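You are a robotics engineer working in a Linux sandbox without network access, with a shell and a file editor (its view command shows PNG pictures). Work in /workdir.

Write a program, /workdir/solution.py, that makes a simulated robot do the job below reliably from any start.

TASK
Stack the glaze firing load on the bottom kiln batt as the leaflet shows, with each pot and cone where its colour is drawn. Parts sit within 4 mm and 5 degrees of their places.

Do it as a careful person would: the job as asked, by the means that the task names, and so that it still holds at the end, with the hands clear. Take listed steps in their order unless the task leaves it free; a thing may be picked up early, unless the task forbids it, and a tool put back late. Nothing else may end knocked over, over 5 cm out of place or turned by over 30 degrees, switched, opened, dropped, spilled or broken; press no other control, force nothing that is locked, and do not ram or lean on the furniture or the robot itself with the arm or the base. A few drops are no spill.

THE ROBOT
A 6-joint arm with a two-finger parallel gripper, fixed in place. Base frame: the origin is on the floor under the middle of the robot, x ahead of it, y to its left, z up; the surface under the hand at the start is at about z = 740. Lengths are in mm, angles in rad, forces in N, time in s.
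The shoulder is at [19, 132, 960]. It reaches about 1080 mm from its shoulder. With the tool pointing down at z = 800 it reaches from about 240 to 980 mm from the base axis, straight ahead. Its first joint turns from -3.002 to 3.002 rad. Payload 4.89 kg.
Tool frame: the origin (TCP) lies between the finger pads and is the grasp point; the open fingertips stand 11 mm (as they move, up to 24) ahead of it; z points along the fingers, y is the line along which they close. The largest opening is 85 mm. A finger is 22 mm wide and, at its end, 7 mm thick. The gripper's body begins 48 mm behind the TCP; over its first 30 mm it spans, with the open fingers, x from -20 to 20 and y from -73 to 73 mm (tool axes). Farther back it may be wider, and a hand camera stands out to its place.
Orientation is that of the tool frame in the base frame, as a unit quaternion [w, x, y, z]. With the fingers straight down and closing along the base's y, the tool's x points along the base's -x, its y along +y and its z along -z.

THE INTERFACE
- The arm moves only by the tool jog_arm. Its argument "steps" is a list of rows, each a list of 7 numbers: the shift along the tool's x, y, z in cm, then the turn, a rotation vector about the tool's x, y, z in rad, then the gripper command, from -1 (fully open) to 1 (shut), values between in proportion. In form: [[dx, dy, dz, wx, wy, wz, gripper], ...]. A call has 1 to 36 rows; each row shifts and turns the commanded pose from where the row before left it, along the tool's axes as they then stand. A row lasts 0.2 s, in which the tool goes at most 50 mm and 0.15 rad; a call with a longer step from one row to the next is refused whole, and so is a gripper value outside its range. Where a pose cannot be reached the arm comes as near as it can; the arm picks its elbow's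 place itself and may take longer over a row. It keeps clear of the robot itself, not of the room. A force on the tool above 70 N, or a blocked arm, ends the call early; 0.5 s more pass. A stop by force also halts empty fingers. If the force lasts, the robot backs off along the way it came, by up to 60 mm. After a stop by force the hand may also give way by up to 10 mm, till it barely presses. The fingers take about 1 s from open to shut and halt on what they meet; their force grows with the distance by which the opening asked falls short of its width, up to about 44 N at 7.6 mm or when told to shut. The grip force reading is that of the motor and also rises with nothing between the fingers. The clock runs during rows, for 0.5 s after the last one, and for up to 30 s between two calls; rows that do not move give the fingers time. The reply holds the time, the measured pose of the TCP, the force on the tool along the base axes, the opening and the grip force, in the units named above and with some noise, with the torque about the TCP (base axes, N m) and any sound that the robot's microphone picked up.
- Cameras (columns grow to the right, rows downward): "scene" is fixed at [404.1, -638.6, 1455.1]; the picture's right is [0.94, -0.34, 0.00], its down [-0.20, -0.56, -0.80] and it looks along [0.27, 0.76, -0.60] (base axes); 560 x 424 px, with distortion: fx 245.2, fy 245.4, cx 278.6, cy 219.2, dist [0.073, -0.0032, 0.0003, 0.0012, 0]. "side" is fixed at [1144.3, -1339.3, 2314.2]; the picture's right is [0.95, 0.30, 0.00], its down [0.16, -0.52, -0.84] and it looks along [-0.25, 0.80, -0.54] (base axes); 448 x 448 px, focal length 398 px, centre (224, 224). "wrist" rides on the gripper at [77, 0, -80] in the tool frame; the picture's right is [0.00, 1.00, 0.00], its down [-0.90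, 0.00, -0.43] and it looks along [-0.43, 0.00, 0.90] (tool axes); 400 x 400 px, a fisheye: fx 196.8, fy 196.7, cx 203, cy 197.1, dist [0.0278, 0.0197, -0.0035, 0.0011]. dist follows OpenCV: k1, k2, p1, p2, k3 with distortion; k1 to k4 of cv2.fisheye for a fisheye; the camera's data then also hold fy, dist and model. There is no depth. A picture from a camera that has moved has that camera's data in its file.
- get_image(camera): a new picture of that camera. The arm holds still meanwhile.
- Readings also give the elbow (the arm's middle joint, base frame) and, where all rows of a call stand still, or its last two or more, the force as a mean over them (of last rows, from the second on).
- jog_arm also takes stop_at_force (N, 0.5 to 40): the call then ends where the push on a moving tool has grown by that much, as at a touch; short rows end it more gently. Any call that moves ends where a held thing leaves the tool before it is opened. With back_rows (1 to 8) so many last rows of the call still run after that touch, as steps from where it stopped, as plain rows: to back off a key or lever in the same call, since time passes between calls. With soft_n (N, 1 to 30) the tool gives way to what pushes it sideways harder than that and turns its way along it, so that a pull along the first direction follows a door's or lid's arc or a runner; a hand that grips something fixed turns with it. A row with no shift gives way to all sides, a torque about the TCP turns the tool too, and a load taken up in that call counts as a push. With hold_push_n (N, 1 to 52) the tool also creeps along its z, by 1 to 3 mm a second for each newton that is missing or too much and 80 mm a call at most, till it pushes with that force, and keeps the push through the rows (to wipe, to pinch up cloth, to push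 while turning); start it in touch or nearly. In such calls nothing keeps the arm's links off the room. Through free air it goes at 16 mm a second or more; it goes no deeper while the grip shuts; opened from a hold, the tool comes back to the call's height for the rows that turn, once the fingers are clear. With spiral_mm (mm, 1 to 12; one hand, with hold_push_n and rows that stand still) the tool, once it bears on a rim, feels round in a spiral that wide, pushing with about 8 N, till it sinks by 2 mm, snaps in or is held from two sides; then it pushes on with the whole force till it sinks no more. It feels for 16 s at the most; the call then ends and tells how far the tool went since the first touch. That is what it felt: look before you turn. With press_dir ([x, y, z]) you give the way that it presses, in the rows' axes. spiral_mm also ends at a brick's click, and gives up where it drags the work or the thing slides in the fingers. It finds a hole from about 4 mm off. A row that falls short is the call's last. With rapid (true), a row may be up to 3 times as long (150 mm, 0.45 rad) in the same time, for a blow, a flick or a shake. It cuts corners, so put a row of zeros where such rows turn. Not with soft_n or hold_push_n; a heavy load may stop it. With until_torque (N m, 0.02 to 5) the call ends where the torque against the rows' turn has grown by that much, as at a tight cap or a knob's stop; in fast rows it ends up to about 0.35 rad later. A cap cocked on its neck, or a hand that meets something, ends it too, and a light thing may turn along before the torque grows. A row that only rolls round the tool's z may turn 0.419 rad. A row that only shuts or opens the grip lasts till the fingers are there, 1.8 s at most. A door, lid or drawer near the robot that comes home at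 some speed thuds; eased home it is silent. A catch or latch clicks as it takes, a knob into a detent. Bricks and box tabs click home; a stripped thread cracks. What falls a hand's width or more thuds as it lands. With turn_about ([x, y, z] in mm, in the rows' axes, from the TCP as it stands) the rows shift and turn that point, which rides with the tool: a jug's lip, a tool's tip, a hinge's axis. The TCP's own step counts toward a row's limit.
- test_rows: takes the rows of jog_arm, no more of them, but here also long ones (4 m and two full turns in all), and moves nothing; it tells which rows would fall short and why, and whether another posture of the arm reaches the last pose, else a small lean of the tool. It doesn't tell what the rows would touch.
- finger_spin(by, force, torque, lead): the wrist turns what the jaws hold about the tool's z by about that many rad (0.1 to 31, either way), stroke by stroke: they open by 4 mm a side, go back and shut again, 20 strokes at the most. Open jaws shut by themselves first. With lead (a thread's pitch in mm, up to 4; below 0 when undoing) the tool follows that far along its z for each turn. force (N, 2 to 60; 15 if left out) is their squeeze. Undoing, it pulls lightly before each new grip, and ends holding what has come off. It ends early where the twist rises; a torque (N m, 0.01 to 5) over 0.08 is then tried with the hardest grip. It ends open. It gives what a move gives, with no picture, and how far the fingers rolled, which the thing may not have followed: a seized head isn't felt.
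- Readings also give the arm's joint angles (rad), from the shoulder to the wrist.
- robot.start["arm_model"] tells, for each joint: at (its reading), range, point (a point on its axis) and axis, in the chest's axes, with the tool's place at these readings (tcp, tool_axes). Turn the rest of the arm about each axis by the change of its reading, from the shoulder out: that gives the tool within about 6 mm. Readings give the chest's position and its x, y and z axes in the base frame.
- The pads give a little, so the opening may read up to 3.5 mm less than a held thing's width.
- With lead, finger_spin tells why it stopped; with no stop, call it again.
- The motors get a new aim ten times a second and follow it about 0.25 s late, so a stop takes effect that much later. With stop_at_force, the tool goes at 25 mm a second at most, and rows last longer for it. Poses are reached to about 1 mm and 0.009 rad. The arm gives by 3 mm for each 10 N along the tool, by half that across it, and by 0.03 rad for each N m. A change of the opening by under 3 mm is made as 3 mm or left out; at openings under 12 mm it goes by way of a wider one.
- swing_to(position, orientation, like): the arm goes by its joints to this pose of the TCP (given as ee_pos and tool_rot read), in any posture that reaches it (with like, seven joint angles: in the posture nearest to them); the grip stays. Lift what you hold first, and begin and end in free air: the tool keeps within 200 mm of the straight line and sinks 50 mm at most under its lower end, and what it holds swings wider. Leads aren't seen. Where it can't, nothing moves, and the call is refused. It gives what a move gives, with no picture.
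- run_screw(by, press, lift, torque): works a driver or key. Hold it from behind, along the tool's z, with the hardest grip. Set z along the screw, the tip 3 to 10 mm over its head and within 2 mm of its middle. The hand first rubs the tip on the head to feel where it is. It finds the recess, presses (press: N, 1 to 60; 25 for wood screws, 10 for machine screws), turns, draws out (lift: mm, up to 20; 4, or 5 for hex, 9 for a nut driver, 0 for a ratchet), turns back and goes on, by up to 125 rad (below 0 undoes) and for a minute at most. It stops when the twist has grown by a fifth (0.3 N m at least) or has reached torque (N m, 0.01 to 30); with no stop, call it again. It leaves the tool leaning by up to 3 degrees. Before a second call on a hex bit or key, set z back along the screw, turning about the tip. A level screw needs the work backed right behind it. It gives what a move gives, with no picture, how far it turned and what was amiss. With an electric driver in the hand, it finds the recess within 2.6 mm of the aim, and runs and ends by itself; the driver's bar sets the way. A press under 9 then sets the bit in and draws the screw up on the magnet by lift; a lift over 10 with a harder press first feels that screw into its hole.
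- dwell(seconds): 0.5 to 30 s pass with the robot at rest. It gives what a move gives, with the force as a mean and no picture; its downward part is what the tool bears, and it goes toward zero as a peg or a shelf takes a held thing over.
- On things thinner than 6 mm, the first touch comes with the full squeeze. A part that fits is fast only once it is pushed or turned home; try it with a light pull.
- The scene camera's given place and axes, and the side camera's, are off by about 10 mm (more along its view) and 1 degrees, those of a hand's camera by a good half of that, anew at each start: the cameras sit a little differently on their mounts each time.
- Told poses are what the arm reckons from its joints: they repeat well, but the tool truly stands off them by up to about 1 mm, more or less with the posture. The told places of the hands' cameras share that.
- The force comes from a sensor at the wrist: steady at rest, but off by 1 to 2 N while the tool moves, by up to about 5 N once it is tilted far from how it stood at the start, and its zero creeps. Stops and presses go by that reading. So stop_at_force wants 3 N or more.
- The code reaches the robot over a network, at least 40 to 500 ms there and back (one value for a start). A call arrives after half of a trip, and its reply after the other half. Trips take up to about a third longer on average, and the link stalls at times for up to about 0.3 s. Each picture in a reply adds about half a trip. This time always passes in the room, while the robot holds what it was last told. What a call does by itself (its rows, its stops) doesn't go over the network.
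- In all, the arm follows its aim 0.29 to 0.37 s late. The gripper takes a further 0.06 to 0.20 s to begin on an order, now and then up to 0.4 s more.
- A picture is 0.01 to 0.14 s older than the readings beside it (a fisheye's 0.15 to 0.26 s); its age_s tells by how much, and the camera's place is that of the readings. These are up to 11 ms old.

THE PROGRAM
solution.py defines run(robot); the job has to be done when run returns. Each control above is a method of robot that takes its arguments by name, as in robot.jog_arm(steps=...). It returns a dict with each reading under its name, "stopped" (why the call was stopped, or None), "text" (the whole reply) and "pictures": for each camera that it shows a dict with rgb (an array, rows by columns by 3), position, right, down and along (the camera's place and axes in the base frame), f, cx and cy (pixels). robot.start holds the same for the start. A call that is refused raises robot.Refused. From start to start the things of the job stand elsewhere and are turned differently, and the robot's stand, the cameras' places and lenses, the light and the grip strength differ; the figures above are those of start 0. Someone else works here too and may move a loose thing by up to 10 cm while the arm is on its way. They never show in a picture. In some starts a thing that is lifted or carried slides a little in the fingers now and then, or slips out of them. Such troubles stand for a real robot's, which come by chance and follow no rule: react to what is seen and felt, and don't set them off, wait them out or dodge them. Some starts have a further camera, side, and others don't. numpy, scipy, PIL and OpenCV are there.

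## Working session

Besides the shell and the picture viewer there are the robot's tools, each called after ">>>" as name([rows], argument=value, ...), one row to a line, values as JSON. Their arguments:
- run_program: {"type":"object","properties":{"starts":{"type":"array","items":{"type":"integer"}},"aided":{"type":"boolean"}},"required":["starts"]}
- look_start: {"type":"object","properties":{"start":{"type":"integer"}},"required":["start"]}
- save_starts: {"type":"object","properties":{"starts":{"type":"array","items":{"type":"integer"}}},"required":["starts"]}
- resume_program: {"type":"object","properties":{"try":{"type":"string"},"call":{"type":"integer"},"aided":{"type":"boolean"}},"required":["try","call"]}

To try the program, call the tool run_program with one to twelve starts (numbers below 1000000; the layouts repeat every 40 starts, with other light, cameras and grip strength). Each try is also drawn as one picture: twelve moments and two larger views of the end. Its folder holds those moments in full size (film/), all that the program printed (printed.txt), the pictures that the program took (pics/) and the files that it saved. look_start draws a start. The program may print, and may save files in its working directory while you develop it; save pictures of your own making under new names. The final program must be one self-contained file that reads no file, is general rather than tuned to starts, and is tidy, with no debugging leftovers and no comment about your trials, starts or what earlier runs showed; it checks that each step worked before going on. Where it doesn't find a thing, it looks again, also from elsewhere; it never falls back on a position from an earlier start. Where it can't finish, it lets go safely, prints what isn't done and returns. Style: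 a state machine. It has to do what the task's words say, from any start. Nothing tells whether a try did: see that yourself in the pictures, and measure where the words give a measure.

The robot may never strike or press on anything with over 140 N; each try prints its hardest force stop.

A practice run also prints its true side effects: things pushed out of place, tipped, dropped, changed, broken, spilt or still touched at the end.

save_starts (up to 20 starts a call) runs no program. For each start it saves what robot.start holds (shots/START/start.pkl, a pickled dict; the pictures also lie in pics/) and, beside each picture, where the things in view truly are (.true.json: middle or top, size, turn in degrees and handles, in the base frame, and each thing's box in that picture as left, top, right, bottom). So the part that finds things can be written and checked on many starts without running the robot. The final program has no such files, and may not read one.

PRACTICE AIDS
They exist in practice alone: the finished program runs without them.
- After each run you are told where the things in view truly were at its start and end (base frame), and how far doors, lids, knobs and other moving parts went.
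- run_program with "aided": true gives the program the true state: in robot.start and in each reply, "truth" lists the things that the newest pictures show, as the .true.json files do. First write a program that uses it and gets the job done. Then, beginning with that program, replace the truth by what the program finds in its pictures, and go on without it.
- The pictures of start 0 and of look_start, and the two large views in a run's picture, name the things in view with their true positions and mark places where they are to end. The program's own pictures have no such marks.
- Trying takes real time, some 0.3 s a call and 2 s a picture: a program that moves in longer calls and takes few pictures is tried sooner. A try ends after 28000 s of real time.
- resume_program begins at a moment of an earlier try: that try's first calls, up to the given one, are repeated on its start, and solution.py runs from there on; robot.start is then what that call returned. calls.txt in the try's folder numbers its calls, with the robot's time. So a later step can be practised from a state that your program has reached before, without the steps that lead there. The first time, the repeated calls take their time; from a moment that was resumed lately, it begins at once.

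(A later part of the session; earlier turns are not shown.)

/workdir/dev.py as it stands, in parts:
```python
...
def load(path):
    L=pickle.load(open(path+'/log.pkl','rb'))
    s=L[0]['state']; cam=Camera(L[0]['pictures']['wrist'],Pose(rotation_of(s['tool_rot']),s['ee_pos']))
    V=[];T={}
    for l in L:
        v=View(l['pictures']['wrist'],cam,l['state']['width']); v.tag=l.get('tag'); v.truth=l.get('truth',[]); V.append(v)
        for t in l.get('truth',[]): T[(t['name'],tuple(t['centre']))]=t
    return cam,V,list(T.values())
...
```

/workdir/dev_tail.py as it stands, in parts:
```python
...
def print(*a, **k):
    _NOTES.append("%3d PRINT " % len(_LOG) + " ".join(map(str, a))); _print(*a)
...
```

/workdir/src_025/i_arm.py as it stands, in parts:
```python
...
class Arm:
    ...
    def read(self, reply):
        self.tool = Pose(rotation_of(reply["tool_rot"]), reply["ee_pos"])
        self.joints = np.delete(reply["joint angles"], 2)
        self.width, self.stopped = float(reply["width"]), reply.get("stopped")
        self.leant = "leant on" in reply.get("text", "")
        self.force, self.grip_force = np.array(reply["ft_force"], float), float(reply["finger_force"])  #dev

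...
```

>>> run_program(starts=[2015,2020,2025,2042,2049,2053,2059,2069], aided=true)

```text
start 2015: the program ran to its end; ended at 986 s after 346 calls; force stops 0; side effects: none; picture: runs/025_start2015/film.png
truly, at the start (base frame, mm): bottom kiln batt middle [910.0, 40.0, 750.0], turned 98.0 degrees; kiln prop middle [738.0, -328.0, 785.0], turned 40.0 degrees; round setter middle [990.0, -335.0, 754.0], turned -31.0 degrees; kiln prop middle [539.0, -202.0, 776.0], turned -115.0 degrees; round setter middle [1003.0, -226.0, 754.0], turned 136.0 degrees; kiln prop middle [706.0, -25.0, 776.0], turned 61.0 degrees; round setter middle [878.0, -146.0, 754.0], turned -151.0 degrees; blue thumb pot middle [899.0, -230.0, 771.0], turned -112.0 degrees; yellow thumb pot middle [960.0, -144.0, 771.0], turned 72.0 degrees; teal thumb pot middle [884.0, -333.0, 771.0], turned -151.0 degrees; pink thumb pot middle [798.0, -219.0, 771.0], turned -44.0 degrees; green thumb pot middle [777.0, -126.0, 771.0], turned 161.0 degrees; perforated shelf middle [777.0, 309.0, 773.0], turned 94.0 degrees; cone holder middle [1001.0, 314.0, 757.0], turned 79.0 degrees; red firing cone middle [890.0, 376.0, 779.0], turned 94.0 degrees; white firing cone middle [898.0, 257.0, 779.0], turned 94.0 degrees
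truly, at the end (base frame, mm): bottom kiln batt middle [910.0, 40.0, 750.0], turned 98.0 degrees; kiln prop middle [980.0, -39.0, 788.0], turned 67.0 degrees; round setter middle [870.0, 94.0, 757.0], turned 34.0 degrees; kiln prop middle [955.0, 135.0, 788.0], turned -144.0 degrees; round setter middle [946.0, 44.0, 757.0], turned -171.0 degrees; kiln prop middle [853.0, 32.0, 788.0], turned 86.0 degrees; round setter middle [887.0, -24.0, 757.0], turned -144.0 degrees; blue thumb pot middle [888.0, -25.0, 779.0], turned -103.0 degrees; yellow thumb pot middle [947.0, 45.0, 779.0], turned 88.0 degrees; teal thumb pot middle [870.0, 94.0, 779.0], turned -124.0 degrees; pink thumb pot middle [885.0, -30.0, 848.0], turned -29.0 degrees; green thumb pot middle [866.0, 100.0, 848.0], turned -175.0 degrees; perforated shelf middle [911.0, 40.0, 822.0], turned 98.0 degrees; cone holder middle [957.0, 45.0, 834.0], turned -82.0 degrees; red firing cone middle [965.0, 9.0, 860.0], turned 99.0 degrees; white firing cone middle [959.0, 46.0, 860.0], turned 98.0 degrees
pick: the setter has left the fingers
pick: the hand didn't get down to the holder freely
The load is stacked.
calls 346 real 1528 cpu 194

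start 2020: the program ran to its end; ended at 720 s after 311 calls; force stops 0; side effects: none; picture: runs/025_start2020/film.png
truly, at the start (base frame, mm): bottom kiln batt middle [871.0, -31.0, 750.0], turned 13.0 degrees; kiln prop middle [716.0, -384.0, 785.0], turned -158.0 degrees; round setter middle [955.0, -368.0, 754.0], turned 90.0 degrees; kiln prop middle [614.0, -259.0, 776.0], turned 14.0 degrees; round setter middle [999.0, -293.0, 754.0], turned -121.0 degrees; kiln prop middle [707.0, -91.0, 776.0], turned 67.0 degrees; round setter middle [956.0, -192.0, 754.0], turned 90.0 degrees; blue thumb pot middle [875.0, -192.0, 771.0], turned 90.0 degrees; yellow thumb pot middle [878.0, -372.0, 771.0], turned -51.0 degrees; teal thumb pot middle [810.0, -247.0, 771.0], turned 89.0 degrees; pink thumb pot middle [799.0, -349.0, 771.0], turned -142.0 degrees; green thumb pot middle [784.0, -182.0, 771.0], turned 179.0 degrees; perforated shelf middle [776.0, 270.0, 773.0], turned 80.0 degrees; cone holder middle [941.0, 165.0, 757.0], turned 64.0 degrees; red firing cone middle [903.0, 308.0, 779.0], turned 80.0 degrees; white firing cone middle [881.0, 190.0, 779.0], turned 80.0 degrees
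truly, at the end (base frame, mm): bottom kiln batt middle [871.0, -31.0, 750.0], turned 13.0 degrees; kiln prop middle [970.0, -67.0, 788.0], turned -132.0 degrees; round setter middle [806.0, -13.0, 757.0], turned 158.0 degrees; kiln prop middle [859.0, 25.0, 788.0], turned 37.0 degrees; kiln prop middle [799.0, -107.0, 788.0], turned 72.0 degrees; round setter middle [880.0, -65.0, 757.0], turned 92.0 degrees; blue thumb pot middle [806.0, -12.0, 779.0], turned 109.0 degrees; yellow thumb pot middle [880.0, -65.0, 779.0], turned -30.0 degrees; pink thumb pot middle [800.0, -10.0, 848.0], turned -117.0 degrees; green thumb pot middle [929.0, 20.0, 848.0], turned -170.0 degrees; perforated shelf middle [872.0, -31.0, 822.0], turned 13.0 degrees; cone holder middle [882.0, -76.0, 834.0], turned 13.0 degrees; red firing cone middle [849.0, -83.0, 860.0], turned 133.0 degrees; white firing cone middle [883.0, -77.0, 860.0], turned 14.0 degrees; grey firing cone middle [919.0, -66.0, 860.0], turned 133.0 degrees; ware board middle [840.0, -280.0, 744.0], turned 90.0 degrees
The load is stacked.
calls 311 real 1218 cpu 144

start 2025: the program ran to its end; ended at 882 s after 336 calls; force stops 0; side effects: none; picture: runs/025_start2025/film.png
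truly, at the start (base frame, mm): bottom kiln batt middle [751.0, 164.0, 750.0], turned 99.0 degrees; kiln prop middle [647.0, -218.0, 785.0], turned -139.0 degrees; round setter middle [943.0, -218.0, 754.0], turned -176.0 degrees; kiln prop middle [514.0, -166.0, 776.0], turned 153.0 degrees; round setter middle [905.0, -130.0, 754.0], turned 90.0 degrees; kiln prop middle [666.0, -61.0, 785.0], turned -86.0 degrees; round setter middle [940.0, -46.0, 754.0], turned -88.0 degrees; blue thumb pot middle [834.0, -63.0, 771.0], turned 178.0 degrees; yellow thumb pot middle [797.0, -249.0, 771.0], turned 61.0 degrees; teal thumb pot middle [871.0, -229.0, 771.0], turned 175.0 degrees; pink thumb pot middle [780.0, -138.0, 771.0], turned -174.0 degrees; green thumb pot middle [763.0, -70.0, 771.0], turned 113.0 degrees; perforated shelf middle [714.0, 467.0, 773.0], turned 86.0 degrees; cone holder middle [940.0, 482.0, 757.0], turned -102.0 degrees; red firing cone middle [835.0, 520.0, 779.0], turned 86.0 degrees; white firing cone middle [827.0, 400.0, 779.0], turned 86.0 degrees
truly, at the end (base frame, mm): bottom kiln batt middle [751.0, 164.0, 750.0], turned 99.0 degrees; kiln prop middle [794.0, 260.0, 788.0], turned -94.0 degrees; round setter middle [709.0, 219.0, 757.0], turned -151.0 degrees; kiln prop middle [693.0, 155.0, 788.0], turned 160.0 degrees; kiln prop middle [821.0, 86.0, 788.0], turned -72.0 degrees; round setter middle [728.0, 101.0, 757.0], turned -81.0 degrees; blue thumb pot middle [729.0, 101.0, 779.0], turned -163.0 degrees; pink thumb pot middle [724.0, 94.0, 848.0], turned -148.0 degrees; green thumb pot middle [704.0, 225.0, 848.0], turned 132.0 degrees; perforated shelf middle [750.0, 165.0, 822.0], turned 99.0 degrees; cone holder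 middle [797.0, 172.0, 834.0], turned -81.0 degrees; red firing cone middle [802.0, 135.0, 860.0], turned -22.0 degrees; white firing cone middle [799.0, 173.0, 860.0], turned 99.0 degrees; grey firing cone middle [790.0, 206.0, 860.0], turned -23.0 degrees; leaflet middle [460.0, 98.0, 873.0], turned 99.0 degrees; ware board middle [788.0, 462.0, 754.0], turned 86.0 degrees
The load is stacked.
calls 336 real 1429 cpu 170

start 2042: the program ran to its end; ended at 867 s after 347 calls; force stops 0; side effects: none; picture: runs/025_start2042/film.png
truly, at the start (base frame, mm): bottom kiln batt middle [769.0, 199.0, 750.0], turned -76.0 degrees; kiln prop middle [687.0, -169.0, 785.0], turned -41.0 degrees; round setter middle [905.0, -168.0, 754.0], turned 90.0 degrees; kiln prop middle [485.0, -150.0, 776.0], turned 37.0 degrees; round setter middle [952.0, -82.0, 754.0], turned 52.0 degrees; kiln prop middle [663.0, 8.0, 785.0], turned 90.0 degrees; round setter middle [725.0, -83.0, 754.0], turned -69.0 degrees; blue thumb pot middle [825.0, 8.0, 771.0], turned 90.0 degrees; yellow thumb pot middle [820.0, -72.0, 771.0], turned 50.0 degrees; teal thumb pot middle [828.0, -199.0, 771.0], turned 178.0 degrees; pink thumb pot middle [892.0, 26.0, 771.0], turned -65.0 degrees; green thumb pot middle [750.0, 25.0, 771.0], turned -102.0 degrees; perforated shelf middle [705.0, 517.0, 773.0], turned 93.0 degrees; cone holder middle [928.0, 428.0, 757.0], turned -33.0 degrees; red firing cone middle [818.0, 584.0, 779.0], turned 93.0 degrees; white firing cone middle [825.0, 464.0, 779.0], turned 93.0 degrees
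truly, at the end (base frame, mm): bottom kiln batt middle [769.0, 198.0, 750.0], turned -76.0 degrees; kiln prop middle [825.0, 212.0, 788.0], turned -4.0 degrees; round setter middle [785.0, 263.0, 757.0], turned 114.0 degrees; kiln prop middle [691.0, 269.0, 788.0], turned 83.0 degrees; round setter middle [734.0, 188.0, 757.0], turned 122.0 degrees; kiln prop middle [734.0, 99.0, 788.0], turned 101.0 degrees; round setter middle [814.0, 147.0, 757.0], turned -56.0 degrees; blue thumb pot middle [786.0, 263.0, 779.0], turned 116.0 degrees; yellow thumb pot middle [735.0, 188.0, 779.0], turned 74.0 degrees; teal thumb pot middle [814.0, 146.0, 779.0], turned -161.0 degrees; pink thumb pot middle [788.0, 269.0, 848.0], turned -49.0 degrees; green thumb pot middle [819.0, 141.0, 848.0], turned -85.0 degrees; perforated shelf middle [769.0, 197.0, 822.0], turned -76.0 degrees; cone holder middle [722.0, 187.0, 834.0], turned -76.0 degrees; red firing cone middle [711.0, 222.0, 860.0], turned -76.0 degrees; white firing cone middle [723.0, 185.0, 860.0], turned 42.0 degrees
The load is stacked.
calls 347 real 1414 cpu 177

start 2049: the program ran to its end; ended at 847 s after 323 calls; force stops 0; side effects: none; picture: runs/025_start2049/film.png
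truly, at the start (base frame, mm): bottom kiln batt middle [850.0, 179.0, 750.0], turned 175.0 degrees; kiln prop middle [548.0, -235.0, 776.0], turned 23.0 degrees; round setter middle [942.0, -213.0, 754.0], turned 165.0 degrees; kiln prop middle [603.0, -101.0, 753.0], turned -94.0 degrees; round setter middle [892.0, -127.0, 754.0], turned 3.0 degrees; kiln prop middle [651.0, 124.0, 776.0], turned -172.0 degrees; round setter middle [945.0, 2.0, 754.0], turned 129.0 degrees; blue thumb pot middle [829.0, -14.0, 771.0], turned 142.0 degrees; yellow thumb pot middle [760.0, -228.0, 771.0], turned -164.0 degrees; teal thumb pot middle [835.0, -211.0, 771.0], turned 89.0 degrees; pink thumb pot middle [809.0, -135.0, 771.0], turned 61.0 degrees; green thumb pot middle [758.0, -34.0, 771.0], turned 89.0 degrees; perforated shelf middle [710.0, 434.0, 773.0], turned 95.0 degrees; cone holder middle [928.0, 519.0, 757.0], turned -100.0 degrees; red firing cone middle [822.0, 503.0, 779.0], turned 95.0 degrees; white firing cone middle [832.0, 383.0, 779.0], turned 95.0 degrees
truly, at the end (base frame, mm): bottom kiln batt middle [850.0, 179.0, 750.0], turned 175.0 degrees; kiln prop middle [845.0, 121.0, 788.0], turned 58.0 degrees; round setter middle [853.0, 214.0, 757.0], turned -172.0 degrees; kiln prop middle [943.0, 229.0, 788.0], turned -17.0 degrees; round setter middle [788.0, 151.0, 757.0], turned 28.0 degrees; kiln prop middle [768.0, 245.0, 788.0], turned -167.0 degrees; round setter middle [907.0, 141.0, 757.0], turned 136.0 degrees; blue thumb pot middle [908.0, 141.0, 779.0], turned 159.0 degrees; teal thumb pot middle [788.0, 152.0, 779.0], turned 108.0 degrees; pink thumb pot middle [912.0, 137.0, 848.0], turned 81.0 degrees; green thumb pot middle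 [781.0, 148.0, 848.0], turned 99.0 degrees; perforated shelf middle [850.0, 178.0, 822.0], turned 175.0 degrees; cone holder middle [854.0, 226.0, 834.0], turned 175.0 degrees; red firing cone middle [891.0, 221.0, 860.0], turned 52.0 degrees; white firing cone middle [856.0, 224.0, 860.0], turned 55.0 degrees; grey firing cone middle [816.0, 228.0, 860.0], turned -65.0 degrees
The load is stacked.
calls 323 real 1405 cpu 183

start 2053: the program ran to its end; ended at 777 s after 311 calls; force stops 0; side effects: none; picture: runs/025_start2053/film.png
truly, at the start (base frame, mm): bottom kiln batt middle [644.0, 58.0, 750.0], turned -91.0 degrees; kiln prop middle [852.0, 462.0, 753.0], turned -82.0 degrees; round setter middle [541.0, 425.0, 754.0], turned 120.0 degrees; kiln prop middle [880.0, 295.0, 776.0], turned -10.0 degrees; round setter middle [509.0, 316.0, 754.0], turned -4.0 degrees; kiln prop middle [815.0, 15.0, 776.0], turned -4.0 degrees; round setter middle [541.0, 240.0, 754.0], turned -87.0 degrees; blue thumb pot middle [627.0, 330.0, 771.0], turned 64.0 degrees; yellow thumb pot middle [706.0, 224.0, 771.0], turned -102.0 degrees; teal thumb pot middle [612.0, 421.0, 771.0], turned -87.0 degrees; pink thumb pot middle [714.0, 354.0, 771.0], turned 95.0 degrees; green thumb pot middle [627.0, 227.0, 771.0], turned 104.0 degrees; perforated shelf middle [715.0, -214.0, 773.0], turned -88.0 degrees; cone holder middle [498.0, -95.0, 757.0], turned 67.0 degrees; red firing cone middle [600.0, -279.0, 779.0], turned -88.0 degrees; white firing cone middle [595.0, -159.0, 779.0], turned -88.0 degrees
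truly, at the end (base frame, mm): bottom kiln batt middle [644.0, 58.0, 750.0], turned -91.0 degrees; kiln prop middle [584.0, -30.0, 788.0], turned 85.0 degrees; round setter middle [674.0, -3.0, 757.0], turned 82.0 degrees; kiln prop middle [588.0, 147.0, 788.0], turned -17.0 degrees; round setter middle [608.0, 58.0, 757.0], turned -39.0 degrees; kiln prop middle [702.0, 56.0, 788.0], turned 25.0 degrees; round setter middle [678.0, 116.0, 757.0], turned -102.0 degrees; blue thumb pot middle [677.0, 116.0, 779.0], turned 46.0 degrees; teal thumb pot middle [676.0, -3.0, 779.0], turned -132.0 degrees; pink thumb pot middle [682.0, 121.0, 848.0], turned 80.0 degrees; green thumb pot middle [679.0, -10.0, 848.0], turned 77.0 degrees; perforated shelf middle [645.0, 57.0, 822.0], turned -91.0 degrees; cone holder middle [597.0, 57.0, 834.0], turned 88.0 degrees; red firing cone middle [596.0, 92.0, 860.0], turned -92.0 degrees; white firing cone middle [595.0, 56.0, 860.0], turned -92.0 degrees; grey firing cone middle [594.0, 20.0, 860.0], turned -92.0 degrees
The load is stacked.
calls 311 real 1174 cpu 147

start 2059: the program ran to its end; ended at 764 s after 310 calls; force stops 0; side effects: none; picture: runs/025_start2059/film.png
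truly, at the start (base frame, mm): bottom kiln batt middle [780.0, 96.0, 750.0], turned 93.0 degrees; kiln prop middle [669.0, -296.0, 785.0], turned -7.0 degrees; round setter middle [930.0, -272.0, 754.0], turned 127.0 degrees; kiln prop middle [579.0, -228.0, 753.0], turned -90.0 degrees; round setter middle [906.0, -180.0, 754.0], turned 90.0 degrees; kiln prop middle [623.0, 114.0, 776.0], turned -13.0 degrees; round setter middle [944.0, -49.0, 753.0], turned 136.0 degrees; blue thumb pot middle [858.0, -81.0, 771.0], turned 158.0 degrees; yellow thumb pot middle [744.0, -268.0, 771.0], turned 90.0 degrees; teal thumb pot middle [839.0, -280.0, 771.0], turned -95.0 degrees; pink thumb pot middle [793.0, -193.0, 771.0], turned -99.0 degrees; green thumb pot middle [753.0, -115.0, 771.0], turned -137.0 degrees; perforated shelf middle [714.0, 415.0, 773.0], turned 91.0 degrees; cone holder middle [950.0, 297.0, 757.0], turned 132.0 degrees; red firing cone middle [831.0, 476.0, 779.0], turned 91.0 degrees; white firing cone middle [833.0, 356.0, 779.0], turned 91.0 degrees
truly, at the end (base frame, mm): bottom kiln batt middle [780.0, 96.0, 750.0], turned 93.0 degrees; kiln prop middle [841.0, 10.0, 788.0], turned 23.0 degrees; round setter middle [744.0, 154.0, 757.0], turned 163.0 degrees; kiln prop middle [833.0, 186.0, 788.0], turned -78.0 degrees; round setter middle [750.0, 34.0, 757.0], turned 97.0 degrees; kiln prop middle [721.0, 93.0, 788.0], turned -6.0 degrees; blue thumb pot middle [751.0, 34.0, 779.0], turned 165.0 degrees; teal thumb pot middle [745.0, 154.0, 779.0], turned -66.0 degrees; pink thumb pot middle [747.0, 28.0, 848.0], turned -86.0 degrees; green thumb pot middle [741.0, 160.0, 848.0], turned -111.0 degrees; perforated shelf middle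 [779.0, 95.0, 822.0], turned 93.0 degrees; cone holder middle [826.0, 97.0, 834.0], turned 93.0 degrees; red firing cone middle [827.0, 62.0, 860.0], turned -146.0 degrees; white firing cone middle [828.0, 97.0, 860.0], turned 94.0 degrees; grey firing cone middle [823.0, 134.0, 860.0], turned -148.0 degrees; ware board middle [790.0, -180.0, 744.0], turned 90.0 degrees
The load is stacked.
calls 310 real 1269 cpu 162

start 2069: the program ran to its end; ended at 786 s after 325 calls; force stops 0; side effects: none; picture: runs/025_start2069/film.png
truly, at the start (base frame, mm): bottom kiln batt middle [845.0, 174.0, 750.0], turned -7.0 degrees; kiln prop middle [638.0, -244.0, 785.0], turned 10.0 degrees; round setter middle [874.0, -252.0, 754.0], turned -157.0 degrees; kiln prop middle [573.0, -66.0, 753.0], turned 83.0 degrees; round setter middle [953.0, -150.0, 754.0], turned -167.0 degrees; kiln prop middle [655.0, 247.0, 776.0], turned -1.0 degrees; round setter middle [906.0, -42.0, 754.0], turned 90.0 degrees; blue thumb pot middle [825.0, -42.0, 771.0], turned 90.0 degrees; yellow thumb pot middle [726.0, -136.0, 771.0], turned 37.0 degrees; teal thumb pot middle [770.0, -224.0, 771.0], turned 69.0 degrees; pink thumb pot middle [870.0, -122.0, 771.0], turned -39.0 degrees; green thumb pot middle [724.0, -49.0, 771.0], turned -150.0 degrees; perforated shelf middle [717.0, 435.0, 773.0], turned 89.0 degrees; cone holder middle [923.0, 523.0, 757.0], turned -151.0 degrees; red firing cone middle [835.0, 494.0, 779.0], turned 89.0 degrees; white firing cone middle [834.0, 374.0, 779.0], turned 89.0 degrees
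truly, at the end (base frame, mm): bottom kiln batt middle [845.0, 174.0, 750.0], turned -7.0 degrees; kiln prop middle [926.0, 106.0, 788.0], turned 52.0 degrees; round setter middle [789.0, 213.0, 757.0], turned -123.0 degrees; round setter middle [909.0, 197.0, 757.0], turned -147.0 degrees; kiln prop middle [752.0, 126.0, 788.0], turned -14.0 degrees; round setter middle [841.0, 137.0, 757.0], turned 99.0 degrees; blue thumb pot middle [789.0, 212.0, 779.0], turned 103.0 degrees; yellow thumb pot middle [841.0, 138.0, 779.0], turned 62.0 degrees; teal thumb pot middle [908.0, 198.0, 779.0], turned 104.0 degrees; pink thumb pot middle [785.0, 216.0, 848.0], turned -8.0 degrees; green thumb pot middle [915.0, 201.0, 848.0], turned -132.0 degrees; perforated shelf middle [846.0, 173.0, 822.0], turned -7.0 degrees; cone holder middle [840.0, 126.0, 834.0], turned 174.0 degrees; red firing cone middle [803.0, 127.0, 860.0], turned -5.0 degrees; white firing cone middle [842.0, 126.0, 860.0], turned 114.0 degrees; grey firing cone middle [877.0, 123.0, 860.0], turned 114.0 degrees
The load is stacked.
calls 325 real 1306 cpu 163
```

```bash
cd /workdir; python t_end.py runs/025_*; grep -h PRINT runs/025_*/notes.txt; grep -n -B12 -A25 "PRINT pick" runs/025_start2015/notes.txt | cut -c1-260 | head -150
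```

```text
runs/025_start2015 15 worst (2.4, 'red') dz 0 turn (1, 'red') tilt 0
runs/025_start2020 15 worst (3.0, 'white') dz 0 turn (1, 'white') tilt 0
runs/025_start2025 15 worst (2.0, 'white') dz 0 turn (1, 'red') tilt 0
runs/025_start2042 15 worst (1.9, 'green') dz 0 turn (2, 'white') tilt 0
runs/025_start2049 15 worst (1.5, 'white') dz 0 turn (3, 'red') tilt 0
runs/025_start2053 15 worst (3.3, 'red') dz 0 turn (1, 'white') tilt 0
runs/025_start2059 15 worst (2.9, 'red') dz 0 turn (1, 'white') tilt 0
runs/025_start2069 15 worst (2.1, 'pink') dz 0 turn (2, 'red') tilt 0
 66 PRINT pick: the setter has left the fingers
258 PRINT pick: the hand didn't get down to the holder freely
346 PRINT The load is stacked.
311 PRINT The load is stacked.
336 PRINT The load is stacked.
347 PRINT The load is stacked.
323 PRINT The load is stacked.
311 PRINT The load is stacked.
310 PRINT The load is stacked.
325 PRINT The load is stacked.
49- 56  340 == RELEASE
50- 58  344 == CHECK
51- 59  345 track batt <-0.0 -0.2 -0.0 y0.0 t0.0> 0.86 299
52- 59  345 check <-0.8 -0.5 -0.0 y-35.5 t0.0> 0.68 95
53- 59  345 == CHOOSE
54- 59  346 plan step 2: white setter at [0.0, -36.0] on the batt <1002.6 -225.7 748.5 y68.1 t20.2> inf None
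55- 59  346 plan step 2: white setter at [60.0, 32.0] on the batt <1002.6 -225.7 748.5 y68.1 t20.2> inf None
56- 59  348 plan step 2: white setter at [0.0, -36.0] on the batt <990.8 -334.9 749.0 y86.9 t0.0> 4.19 (2.00 None 0.00 -7.00 -0.70 [-0.57 1.22 0.89 2.75 1.25 2.73])
57- 59  348 == LOCATE
58- 62  359 locate [-0.49 -0.15 -0.00] 0.77 0.84 72 (0.89 0.81)
59- 62  359 == PICK
60- 65  368 gripped <-0.3 0.9 -1.3 y0.4 t0.4> [0.60 -1.00 1.20] 48.00 19.50
61: 66 PRINT pick: the setter has left the fingers
62- 66  372 == RECOVER
63- 68  376 == SEEK
64- 74  396 recheck blue pot <900.2 -230.6 748.5 y113.8 t0.5> 0.58 121 0.55
65- 74  397 recheck teal pot <884.5 -332.9 749.0 y99.9 t0.1> 0.64 343 0.63
66- 74  397 recheck white setter <1001.9 -226.3 749.0 y48.9 t20.2> 0.59 288 0.59
67- 74  397 found white setter <1001.9 -226.3 749.0 y48.9 t20.2> 0.59 288 False
68- 74  398 found white setter <997.1 -336.5 749.0 y-1.6 t0.0> 0.69 279 True
69- 74  398 candidates white setter (<996.9 -336.5 749.4 y2.6 t0.4> 0.77 0.92) (<996.9 -336.5 760.4 y30.2 t178.6> 0.80 0.92) (<996.9 -336.5 749.4 y21.7 t0.4> 0.77 0.91) (<998.3 -337.2 765.0 y77.9 t166.1> 0.54 0.88) (<996.9 -336.5 749.4 y20.4 t0.3> 0.77 0.92) (
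70- 74  398 == CHOOSE
71- 74  399 plan step 2: white setter at [0.0, -36.0] on the batt <1001.9 -226.3 749.0 y48.9 t20.2> 5.63 (2.00 None 0.00 -7.00 -0.87 [-0.48 1.23 0.74 2.33 1.16 2.51])
72- 74  399 plan step 2: white setter at [60.0, 32.0] on the batt <1001.9 -226.3 749.0 y48.9 t20.2> 5.47 (2.00 None 0.00 -7.00 -0.87 [-0.48 1.23 0.74 2.33 1.16 2.51])
73- 74  400 plan step 2: white setter at [0.0, -36.0] on the batt <997.1 -336.5 749.0 y-1.6 t0.0> 5.47 (2.00 None 0.00 -7.00 -0.70 [-0.52 1.23 0.88 2.80 1.42 2.96])
74- 74  400 plan step 2: white setter at [60.0, 32.0] on the batt <997.1 -336.5 749.0 y-1.6 t0.0> 5.38 (2.00 None 0.00 -7.00 -0.70 [-0.52 1.23 0.88 2.80 1.42 2.96])
75- 74  400 == LOCATE
76- 77  417 locate [-0.35 0.14 -0.00] 0.78 0.89 72 (0.91)
77- 77  417 == PICK
78- 80  425 gripped <0.1 0.2 -0.4 y0.4 t0.4> [-0.70 0.10 -0.40] 49.30 18.60
79- 82  432 == CARRY
80- 83  442 == PLACE
81- 84  444 in hand True [-0.61 0.35 -0.01] -0.03 0.67 67 49.30
82- 84  444 track batt <-0.9 1.0 -0.0 y0.1 t0.0> 0.83 136
83- 85  453 touch True [-0.20 0.14 -0.08] [0.60 -2.60 1.90]
84- 85  453 == RELEASE
85- 87  458 == CHECK
86- 88  459 track batt <0.3 0.0 -0.0 y-0.2 t0.0> 0.86 171
--
270-250 1184 in hand True [0.62 -0.08 0.03] -0.24 0.66 85 45.00
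271-250 1185 track shelf <-0.4 0.1 0.0 y0.1 t0.0> 0.65 288
272-251 1193 touch True [0.30 -0.01 0.53] [-0.60 -0.20 1.30]
273-251 1193 == RELEASE
274-253 1200 == CHECK
275-254 1201 track shelf <0.0 -0.2 0.0 y-0.2 t0.0> 0.71 335
276-254 1201 check <-0.9 -0.6 0.0 y12.5 t0.0> 0.74 111
277-254 1201 == CHOOSE
278-254 1202 plan step 7: terracotta holder at [0.0, -48.0] on the shelf <973.6 299.7 749.0 y-115.3 t0.0> 3.60 (2.00 None 18 7.00 -0.56 0.00 [0.03 1.21 0.77 2.26 1.08 2.12])
279-254 1202 == LOCATE
280-256 1209 locate [0.20 -0.09 -0.00] 0.65 0.86 160 (0.86 0.98 0.97)
281-256 1209 == PICK
282:258 PRINT pick: the hand didn't get down to the holder freely
283-258 1214 == RECOVER
284-259 1216 == SEEK
285-265 1233 recheck terracotta holder <977.1 287.6 748.4 y-114.8 t1.9> 0.22 638 0.05
286-265 1234 recheck red cone <888.6 376.1 750.3 y-146.2 t0.2> 0.60 158 0.60
287-265 1234 recheck white cone <896.6 255.8 750.9 y96.2 t0.8> 0.73 173 0.65
288-265 1234 recheck grey cone <892.7 315.5 750.4 y-26.3 t0.7> 0.55 188 0.52
289-265 1236 found terracotta holder <961.7 255.4 749.0 y65.3 t0.0> 0.71 638 True
290-265 1236 candidates terracotta holder (<962.2 255.2 748.8 y65.4 t1.9> 0.77 0.95) (<961.8 255.5 764.8 y65.4 t178.1> 0.72 0.95) (<967.6 253.0 761.9 y-114.8 t101.2> 0.34 0.67) (<952.3 234.3 749.1 y65.3 t1.0> 0.34 0.61) (<952.5 235.3 764.9 y65.4 t178.4> 0.49 0
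291-265 1236 == CHOOSE
292-265 1237 plan step 7: terracotta holder at [0.0, -48.0] on the shelf <961.7 255.4 749.0 y65.3 t0.0> 5.21 (2.00 None -18 7.00 -0.42 3.14 [0.05 1.25 0.62 2.08 1.20 2.09])
293-265 1237 == LOCATE
294-268 1251 locate [-0.10 -0.30 -0.00] 0.65 0.89 169 (0.95 0.93 0.92 0.89)
295-268 1251 == PICK
296-271 1261 gripped <0.0 0.2 -0.1 y-0.2 t0.1> [-0.50 -1.10 1.10] 27.90 19.70
297-273 1268 == CARRY
298-274 1290 == PLACE
299-275 1294 in hand True [0.01 -0.33 -0.01] -0.34 0.77 100 27.90
300-275 1295 track shelf <0.5 1.0 0.0 y0.2 t0.0> 0.82 175
301-276 1305 touch True [0.06 -0.81 0.35] [-1.50 1.40 0.60]
302-276 1305 == RELEASE
303-278 1311 == CHECK
304-279 1312 track shelf <0.4 -0.4 0.0 y-0.1 t0.0> 0.83 270
305-279 1312 check <-0.9 -0.3 0.0 y-179.5 t0.0> 0.75 169
306-279 1312 == CHOOSE
307-279 1315 plan step 8: white cone at [0.0, 0.0] on the holder <896.5 256.4 749.0 y95.9 t0.0> 2.76 (15.00 None 0.00 4.00 0.14 4.19 [0.16 1.07 0.88 2.07 1.65 0.58])
```

```bash
cd /workdir && cat > t_stat.py <<'E'
import sys,pickle,glob,os,numpy as np
S=[(-60,32),(0,-36),(60,32)]
W={'setter':S,'prop':[(0,58),(-88,-58),(88,-58)],'blue':[S[0]],'yellow':[S[1]],'teal':[S[2]],'pink':[(-66,36)],'green':[(66,36)],'shelf':[(0,0)],'holder':[(0,-48)],'red':[(-36,-48)],'white':[(0,-48)],'grey':[(36,-48)]}
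cache='v/ends.pkl'; C=pickle.load(open(cache,'rb')) if os.path.exists(cache) else {}
for r in sorted(sum([glob.glob(f'runs/{p}_*') for p in sys.argv[1:]],[])):
    if r in C or not os.path.exists(r+'/log.pkl'): continue
    if 'is stacked' not in open(r+'/notes.txt').read(): continue
    st,L,*_=pickle.load(open(r+'/log.pkl','rb')); T={}
    for n,k,o in [l for l in L if l[0]=='get_image'][-6:]:
        for t in o.get('truth',[]): T[t['name'],tuple(t['centre'])]=(t['name'],t['centre'],t['yaw'],t['tilt'])
    C[r]=list(T.values())
pickle.dump(C,open(cache,'wb'))
E={}
for r,T in C.items():
    if r.split('/')[1][:3] not in sys.argv[1:] or not T: continue
    b=[t for t in T if 'batt' in t[0]][0]; a=np.radians(b[2]); R=np.array([[np.cos(a),np.sin(a)],[-np.sin(a),np.cos(a)]])
    az=np.arctan2(b[1][1]-0,b[1][0]-19); Q=np.array([[np.cos(az),np.sin(az)],[-np.sin(az),np.cos(az)]])
    for n,c,y,t in T:
        k=next((k for k in W if k in n),None)
        if not k: continue
        p=R@(np.array(c[:2])-b[1][:2])
        if 'firing' in n: t=np.radians(y-b[2]); p=p+2.27*np.array([-np.sin(t),np.cos(t)])
        e=min((p-s for s in W[k]),key=np.linalg.norm)
        per={'shelf':360,'holder':180}.get(k,120 if 'firing' in n else 0); turn=(y-b[2]+per/2)%per-per/2 if per else 0
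        E.setdefault(k,[]).append((*e,*(Q@R.T@e),np.linalg.norm(e),turn))
np.set_printoptions(precision=2,suppress=True)
for k,e in E.items():
    e=np.array(e); print(k.ljust(7),len(e),'mean',e[:,:4].mean(0),'sd',e[:,:4].std(0),'max',np.sort(e[:,4])[-3:],'turn',e[:,5].mean().round(2),e[:,5].std().round(2),np.abs(e[:,5]).max())
print(T[:3])
E
python t_stat.py 020 021 023 025
```

```text
prop    87 mean [-0.06  0.15 -0.01 -0.11] sd [0.62 0.66 0.69 0.6 ] max [1.61 1.83 1.91] turn 0.0 0.0 0.0
setter  87 mean [ 0.18  0.28 -0.27 -0.28] sd [0.75 0.88 0.71 0.88] max [2.27 2.54 2.85] turn 0.0 0.0 0.0
blue    29 mean [ 0.03  0.19  0.2  -0.2 ] sd [0.74 0.86 0.65 0.91] max [2.  2.  2.1] turn 0.0 0.0 0.0
yellow  29 mean [-0.19  0.27  0.24 -0.14] sd [0.84 0.78 0.88 0.75] max [1.59 2.   2.43] turn 0.0 0.0 0.0
teal    29 mean [-0.21  0.4  -0.1  -0.48] sd [0.78 0.93 0.83 0.87] max [2.22 2.47 2.52] turn 0.0 0.0 0.0
pink    29 mean [ 0.56  0.22 -0.09 -0.3 ] sd [0.94 0.88 0.97 0.99] max [2.24 2.51 2.6 ] turn 0.0 0.0 0.0
green   29 mean [ 0.2   0.15 -0.12 -0.36] sd [1.13 0.92 0.96 1.06] max [2.11 2.12 3.05] turn 0.0 0.0 0.0
shelf   29 mean [-0.    0.44  0.   -0.26] sd [0.84 0.95 0.99 0.87] max [2.   2.   2.24] turn 0.03 0.32 1.0
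holder  29 mean [ 0.25  0.63 -0.5  -0.22] sd [0.88 1.12 0.95 1.14] max [2.18 2.24 2.46] turn 0.0 0.59 1.0
red     29 mean [ 0.61  0.57 -0.78 -0.1 ] sd [1.5  1.28 1.18 1.61] max [3.34 3.34 3.51] turn -0.21 1.45 5.0
white   29 mean [ 0.31  0.75 -0.74 -0.22] sd [1.39 1.39 1.32 1.47] max [3.04 3.18 3.4 ] turn 0.17 1.18 3.0
[('bottom kiln batt', [845.0, 174.0, 750.0], -7.0, 0), ('kiln prop', [926.0, 106.0, 788.0], 52.0, 0), ('round setter', [789.0, 213.0, 757.0], -123.0, 0)]
```

```bash
cd /workdir && export OMP_NUM_THREADS=1 OPENBLAS_NUM_THREADS=1 && cat src/f_fit.py && sed -n 1,200p src/d_view.py
```

```text
from d_view import *
# ---------------------------------------------------------------- fitting shapes to pictures

LEVEL = np.array([30, 30, 0.02, 1e-4, 1e-4, 0.5])
MOUNT_GIVE = np.array([8, 8, 8, 0.02, 0.02, 0.02])
STEP = 0.5


def visible_contour(body, view, others=()):
    """The body's edge points in a view: local points, pixels, outward normals and kinds."""
    eye = view.place.p
    points, tangents, outward, kinds = body.shape.contour(body.pose.to_local(eye))
    if not len(points):
        return points, np.zeros((0, 2)), np.zeros((0, 2)), kinds
    world = body.pose.to_world(np.stack([points, points + 0.1 * tangents, points + 0.1 * outward]))
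    pixels, ahead, outside = view.pixels(world)
    normals = unit(ahead - pixels)[:, ::-1] * [1, -1]
    normals *= np.where(((outside - pixels) * normals).sum(1) < 0, -1, 1)[:, None]
    end_on = np.abs((unit(eye - world[0]) * (tangents @ body.pose.R.T)).sum(1)) > 0.97
    keep = view.shows(pixels) & ~end_on & (points[:, 2] > body.sunk)
    for other in others:
        if keep.any():
            keep[keep] = ~other.hides(world[0][keep], eye)
    return points[keep], pixels[keep], normals[keep], kinds[keep]


def in_the_way(others, body, eye):
    """Those of the other bodies that might hide some of this one."""
    line = np.linspace(body.centre, eye, 16)
    return [other for other in others if other is not body and other.gap(line).min() < body.shape.radius + 10
            and other.top > body.bottom + 1]


def search_lines(pixels, normals, reach):
    offsets = np.arange(-reach, reach + STEP / 2, STEP)
    return offsets, pixels[:, None] + offsets[:, None] * normals[:, None]


def strongest(response, offsets, reach):
    """For each line of responses, the offset and height of its best peak; near peaks are preferred."""
    left, here, right = response[:, :-2], response[:, 1:-1], response[:, 2:]
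    offsets = offsets[1:-1]
    peaks = here * ((here >= left) & (here > right)) * np.exp(-(offsets / reach) ** 2) * (np.abs(offsets) <= reach)
    rows, best = np.arange(len(here)), peaks.argmax(1)
    a, b, c = left[rows, best], here[rows, best], right[rows, best]
    shift = np.clip(0.5 * (a - c) / np.minimum(a - 2 * b + c, -1e-6), -1, 1)
    return offsets[best] + STEP * shift, np.where(peaks[rows, best] > 0, b, 0)


def edge_offsets(view, pixels, normals, kinds, reach):
    """How far along its normal each edge truly lies, and how clear it is (0 to 1)."""
    offsets, lines = search_lines(pixels, normals, reach + 2.0)
    colours = sample(view.smooth, lines, cv2.INTER_CUBIC)
    grey = colours.mean(2)
    step = np.linalg.norm(colours[:, 5:-1] - colours[:, 1:-5], axis=2)
    valley = np.maximum(np.minimum(grey[:, 6:], grey[:, :-6]) - grey[:, 3:-3], 0)
    valley = np.where(valley > 0, (grey[:, 6:] + grey[:, :-6]) / 2 - grey[:, 3:-3], 0)
    response = np.where((kinds == PRINT)[:, None], 5 * valley, step) * sample(view.clear, lines)[:, 3:-3]
    found, height = strongest(response, offsets[3:-3], reach)
    return found, height ** 2 / (height ** 2 + 22.0 ** 2)


def region_offsets(view, colour, pixels, normals, reach):
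    """The same for the border of a patch of the given colour."""
    offsets, lines = search_lines(pixels, normals, reach + 3.5)
    total = np.cumsum(view.likeness(colour, lines), axis=1)
    response = (2 * total[:, 6:-6] - total[:, :-12] - total[:, 12:]) / 6
    response *= sample(view.clear, lines)[:, 12:]
    found, height = strongest(np.maximum(response, 0), offsets[6:-6] + STEP / 2, reach)
    return found, np.clip(1.5 * height, 0, 1) ** 2


def fit(bodies, views, reaches=(3, 2, 1.5, 1.5), by_colour=False, others=(), camera=None, axes=np.eye(3)):
    """Move the bodies (and the camera's mount, if given) till their edges meet those in the views.

    Each body's give says how far it may shift along and turn about the axes.
    """
    starts = [(body.centre, body.pose.R) for body in bodies]
    blockers = [[in_the_way([*bodies, *others], body, view.place.p) for view in views] for body in bodies]
    size = 6 * len(bodies) + 6
    for reach in reaches:
        blocks = []
        for index, body in enumerate(bodies):
            for view, hiding in zip(views, blockers[index]):
                points, pixels, normals, kinds = visible_contour(body, view, hiding)
                if by_colour:
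                    points, pixels, normals = (a[kinds == OUTLINE] for a in (points, pixels, normals))
                if len(points) < 5:
                    continue
                if by_colour:
                    found, clarity = region_offsets(view, body.colour, pixels, normals, reach)
                else:
                    found, clarity = edge_offsets(view, pixels, normals, kinds, reach)
                place, world = view.place, body.pose.to_world(points)
                seen = place.to_local(world)
                moved = view.camera.project(seen + 0.01 * np.eye(3)[:, None])
                slope = ((moved - pixels) * normals).sum(2).T / 0.01
                own = slope @ place.R.T @ axes
                jacobian = np.zeros((len(points), size))
                jacobian[:, 6 * index:6 * index + 6] = np.hstack([own, np.cross((world - body.centre) @ axes, own)])
                jacobian[:, -6:] = -np.hstack([slope, np.cross(seen, slope)])
                blocks.append((jacobian, found, clarity, np.full(len(points), index)))
        if not blocks:
            for body in bodies:
                body.support, body.seen = 0.0, 0
            return
        jacobian, found, clarity, owner = (np.concatenate(column) for column in zip(*blocks))
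        give = np.concatenate([body.give for body in bodies] + [MOUNT_GIVE if camera else np.full(6, 1e-7)])
        drift = [np.concatenate([(body.centre - centre) @ axes, rotvec(body.pose.R @ R.T) @ axes])
                 for body, (centre, R) in zip(bodies, starts)]
        drift = np.concatenate(drift + [camera.error if camera else np.zeros(6)])
        scaled, change = jacobian * give, np.zeros(size)
        for width in (reach, reach / 2, reach / 4, reach / 4):
            weight = clarity / (1 + ((found - scaled @ change) / width) ** 2) / (0.3 + reach / 4) ** 2
            change = np.linalg.solve((scaled.T * weight) @ scaled + np.eye(size),
                                     (scaled.T * weight) @ found - drift / give)
        agree = clarity * np.exp(-((found - scaled @ change) / 0.8) ** 2)
        change *= give
        for index, body in enumerate(bodies):
            pivot = Pose(axes, body.centre)
            body.pose = pivot.nudged(change[6 * index:6 * index + 6]) @ pivot.inv() @ body.pose
            body.seen = int((owner == index).sum())
            body.support = float(agree[owner == index].sum() / max(body.seen, 1))
        if camera:
            camera.correct(camera.error + change[-6:])
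from c_parts import *
# ---------------------------------------------------------------- colours
# log(red / green), log(blue / green), their spread along and across the hue, log brightness, its spread

COLOURS = {
    "white": (0.02, -0.08, 0.060, 0.025, -0.10, 0.25),
    "clay": (0.11, -0.15, 0.045, 0.025, 0.03, 0.16),
    "grey": (0.03, -0.05, 0.070, 0.035, -1.00, 0.25),
    "terracotta": (0.45, -0.26, 0.080, 0.050, -0.32, 0.28),
    "red": (0.65, -0.16, 0.090, 0.055, -0.50, 0.28),
    "blue": (-0.26, 0.39, 0.090, 0.035, -0.75, 0.30),
    "yellow": (0.18, -0.88, 0.200, 0.070, -0.38, 0.30),
    "teal": (-0.65, -0.05, 0.170, 0.070, -0.80, 0.35),
    "pink": (0.45, 0.10, 0.100, 0.060, -0.43, 0.33),
    "green": (-0.32, -0.58, 0.130, 0.080, -0.85, 0.40),
    "board": (0.145, -0.26, 0.040, 0.028, -0.05, 0.16),
    "dark wood": (0.24, -0.28, 0.100, 0.035, -0.80, 0.35),
    "table": (-0.16, 0.15, 0.060, 0.030, -0.15, 0.25),
}
NEUTRAL, PLATE_TINT = np.array([-0.03, 0.0]), np.array([0.02, -0.095])


def tints(rgb):
    logs = np.log(rgb + 6.0)
    return logs[..., 0] - logs[..., 1], logs[..., 2] - logs[..., 1]


def classify(rgb, exposure, cast):
    """For each colour, how likely it is (0 to 255) that each pixel shows it."""
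    red, blue = tints(rgb)
    brightness = np.log((rgb.max(-1) + 1) / exposure)
    clipped = (rgb[..., 0] > 250) & (rgb[..., 1] < 250)
    odds = {}
    for name, (mean_red, mean_blue, lengthwise, crosswise, level, spread) in COLOURS.items():
        cos, sin = unit(np.array([mean_red, mean_blue]) - NEUTRAL).tolist()
        a, b = red - float(mean_red + cast[0]), blue - float(mean_blue + cast[1])
        a = np.where(clipped & (a < 0), 0.3 * a, a)
        miss = (((a * cos + b * sin) / lengthwise) ** 2 + ((b * cos - a * sin) / crosswise) ** 2
                + ((brightness - level) / spread) ** 2)
        odds[name] = (1 + miss / 6) ** -4.5 / (lengthwise * crosswise * spread)
    total = sum(odds.values()) + 1.0
    odds["white"] += odds.pop("clay")
    return {name: (255 * value / total + 0.5).astype(np.uint8) for name, value in odds.items()}


# ---------------------------------------------------------------- the hand and its camera


def fingertip(opening):
    """How far the fingertips stand ahead of the TCP."""
    return -33.0 + np.sqrt(57.5 ** 2 - (opening / 2 - 5.7) ** 2)


def hand_pieces(opening):
    """The gripper as convex pieces in the tool frame."""
    tip, face = fingertip(opening), opening / 2
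    right = [box(-11, 11, face, face + 8, tip - 38, tip),
             np.vstack([box(-11, 11, face + 2, face + 8, tip - 57, tip - 16),
                        box(-14, 14, face + 8, face + 31, tip - 57, tip - 44)]),
             np.vstack([box(-20, 20, face + 1, face + 14, tip - 51, tip - 38), box(-20, 20, 6, 20, -84, -70)]),
             np.vstack([box(-14, 14, face + 18, face + 31, tip - 57, tip - 45),
                        box(-14, 14, 30, 50 + 0.22 * opening, -95, -66)])]
    palm = np.vstack([box(-20, 20, -22, 22, -52, -50), turned((40, -68), (42, -95), count=12)])
    return right + [piece * [1, -1, 1] for piece in right] + [palm]


def rotation_of(quaternion):
    w, x, y, z = quaternion
    return Rotation.from_quat([x, y, z, w]).as_matrix()


def told_place(picture):
    axes = np.column_stack([picture["right"], picture["down"], picture["along"]])
    u, _, vt = np.linalg.svd(axes)
    return Pose(u @ vt, picture["position"])


class Camera:
    """The wrist camera: its fisheye lens, its told mount and how far that is off."""

    def __init__(self, picture, tool):
        self.focal = np.array([picture["f"], picture["fy"]], float)
        self.centre = np.array([picture["cx"], picture["cy"]], float)
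        self.lens = np.array([*picture["dist"][::-1], 1.0])
        self.told_mount, self.readings = tool.inv() @ told_place(picture), 0
        self.calibrated, self.cast = False, np.zeros(2)
        self.correct(np.zeros(6))

    def correct(self, error):
        self.error, self.correction = error, Pose().nudged(error)
        self.mount = self.told_mount @ self.correction

    def note(self, picture, tool):
        """Average the told mount over the pictures, against the noise of the readings."""
        self.readings += 1
        self.told_mount = between(self.told_mount, tool.inv() @ told_place(picture), 1 / self.readings)
        self.correct(self.error)

    def project(self, points):
        r = np.hypot(points[..., 0], points[..., 1]) + 1e-9
        theta = np.minimum(np.arctan2(r, points[..., 2]), 1.6)
        scale = theta * np.polyval(self.lens, theta * theta) / r
        return points[..., :2] * scale[..., None] * self.focal + self.centre


def sample(image, pixels, method=cv2.INTER_LINEAR):
    """The image's values at pixel positions given as a 2-D array of (column, row)."""
    if pixels.dtype == np.int16:
        return cv2.remap(image, pixels, None, cv2.INTER_NEAREST, borderMode=cv2.BORDER_CONSTANT)
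    return cv2.remap(image, pixels.astype(np.float32), None, method, borderMode=cv2.BORDER_CONSTANT)


class View:
    """One wrist picture, with the place it was taken from."""

    def __init__(self, picture, camera, opening):
        self.camera, self.opening = camera, opening
        self.told = told_place(picture)
        self.rgb = np.ascontiguousarray(picture["rgb"], np.uint8)
        self.smooth = cv2.GaussianBlur(self.rgb.astype(np.float32), (0, 0), 0.6)
        self.forget()

    def forget(self):
        """Drop what was worked out under an earlier calibration."""
        self.maps = {}

    @property
    def place(self):
        return self.told @ self.camera.correction

    @property
    def tool(self):
        return self.told @ self.camera.told_mount.inv()

    def pixels(self, points):
        return self.camera.project(self.place.to_local(points))

    @property
    def clear(self):
        """1 where the picture shows the room, 0 on the hand and outside the lens's circle."""
        if "clear" not in self.maps:
            blind = np.zeros(self.rgb.shape[:2], np.uint8)
            for piece in hand_pieces(self.opening):
                outline = self.camera.project(self.camera.mount.to_local(piece))
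                cv2.fillConvexPoly(blind, cv2.convexHull(outline.round().astype(np.int32)), 1)
            margin = 5 if self.camera.calibrated else 25
            blind = cv2.dilate(blind, np.ones((margin, margin), np.uint8))
            rows, columns = np.indices(blind.shape)
            radius = np.hypot(columns - self.camera.centre[0], rows - self.camera.centre[1])
            blind[(radius > 0.5 * blind.shape[0]) & (self.smooth.max(2) < 12)] = 1
            blind[[0, -1], :] = blind[:, [0, -1]] = 1
            self.maps["clear"] = 1 - cv2.dilate(blind, np.ones((3, 3), np.uint8))
        return self.maps["clear"]

    def shows(self, pixels):
        return sample(self.clear, np.atleast_2d(pixels)[None])[0] > 0

    def likeness(self, colour, pixels):
        """From 0 to 1, how much the picture looks like the colour at the pixels."""
        if "colours" not in self.maps:
            exposure = float(np.percentile(self.smooth.max(2)[self.clear > 0], 80))
            self.maps["colours"] = classify(self.smooth, max(exposure, 120.0), self.camera.cast)
        return sample(self.maps["colours"][colour], pixels) / np.float32(255)

    @property
    def grain(self):
        """For each pixel, the cosine and sine of twice the edge's direction, scaled by how clear the edge is."""
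        if "grain" not in self.maps:
            x, y = (cv2.Sobel(self.smooth, cv2.CV_32F, *order, scale=1 / 8) for order in ((1, 0), (0, 1)))
            xx, xy, yy = (x * x).sum(2), (x * y).sum(2), (y * y).sum(2)
            self.maps["grain"] = cv2.GaussianBlur(np.dstack([xx - yy, 2 * xy]) / (xx + yy + 36)[..., None], (0, 0), 0.7)
        return self.maps["grain"]

    def covered(self, bodies, margin=5):
        """1 on and near the bodies' images."""
        mask = np.zeros(self.rgb.shape[:2], np.uint8)
        for body in bodies:
            outline = self.pixels(body.pose.to_world(np.vstack([body.shape.corners, body.shape.points])))
            cv2.fillConvexPoly(mask, cv2.convexHull(outline.round().astype(np.int32)), 1)
        return cv2.dilate(mask, np.ones((margin, margin), np.uint8))
```

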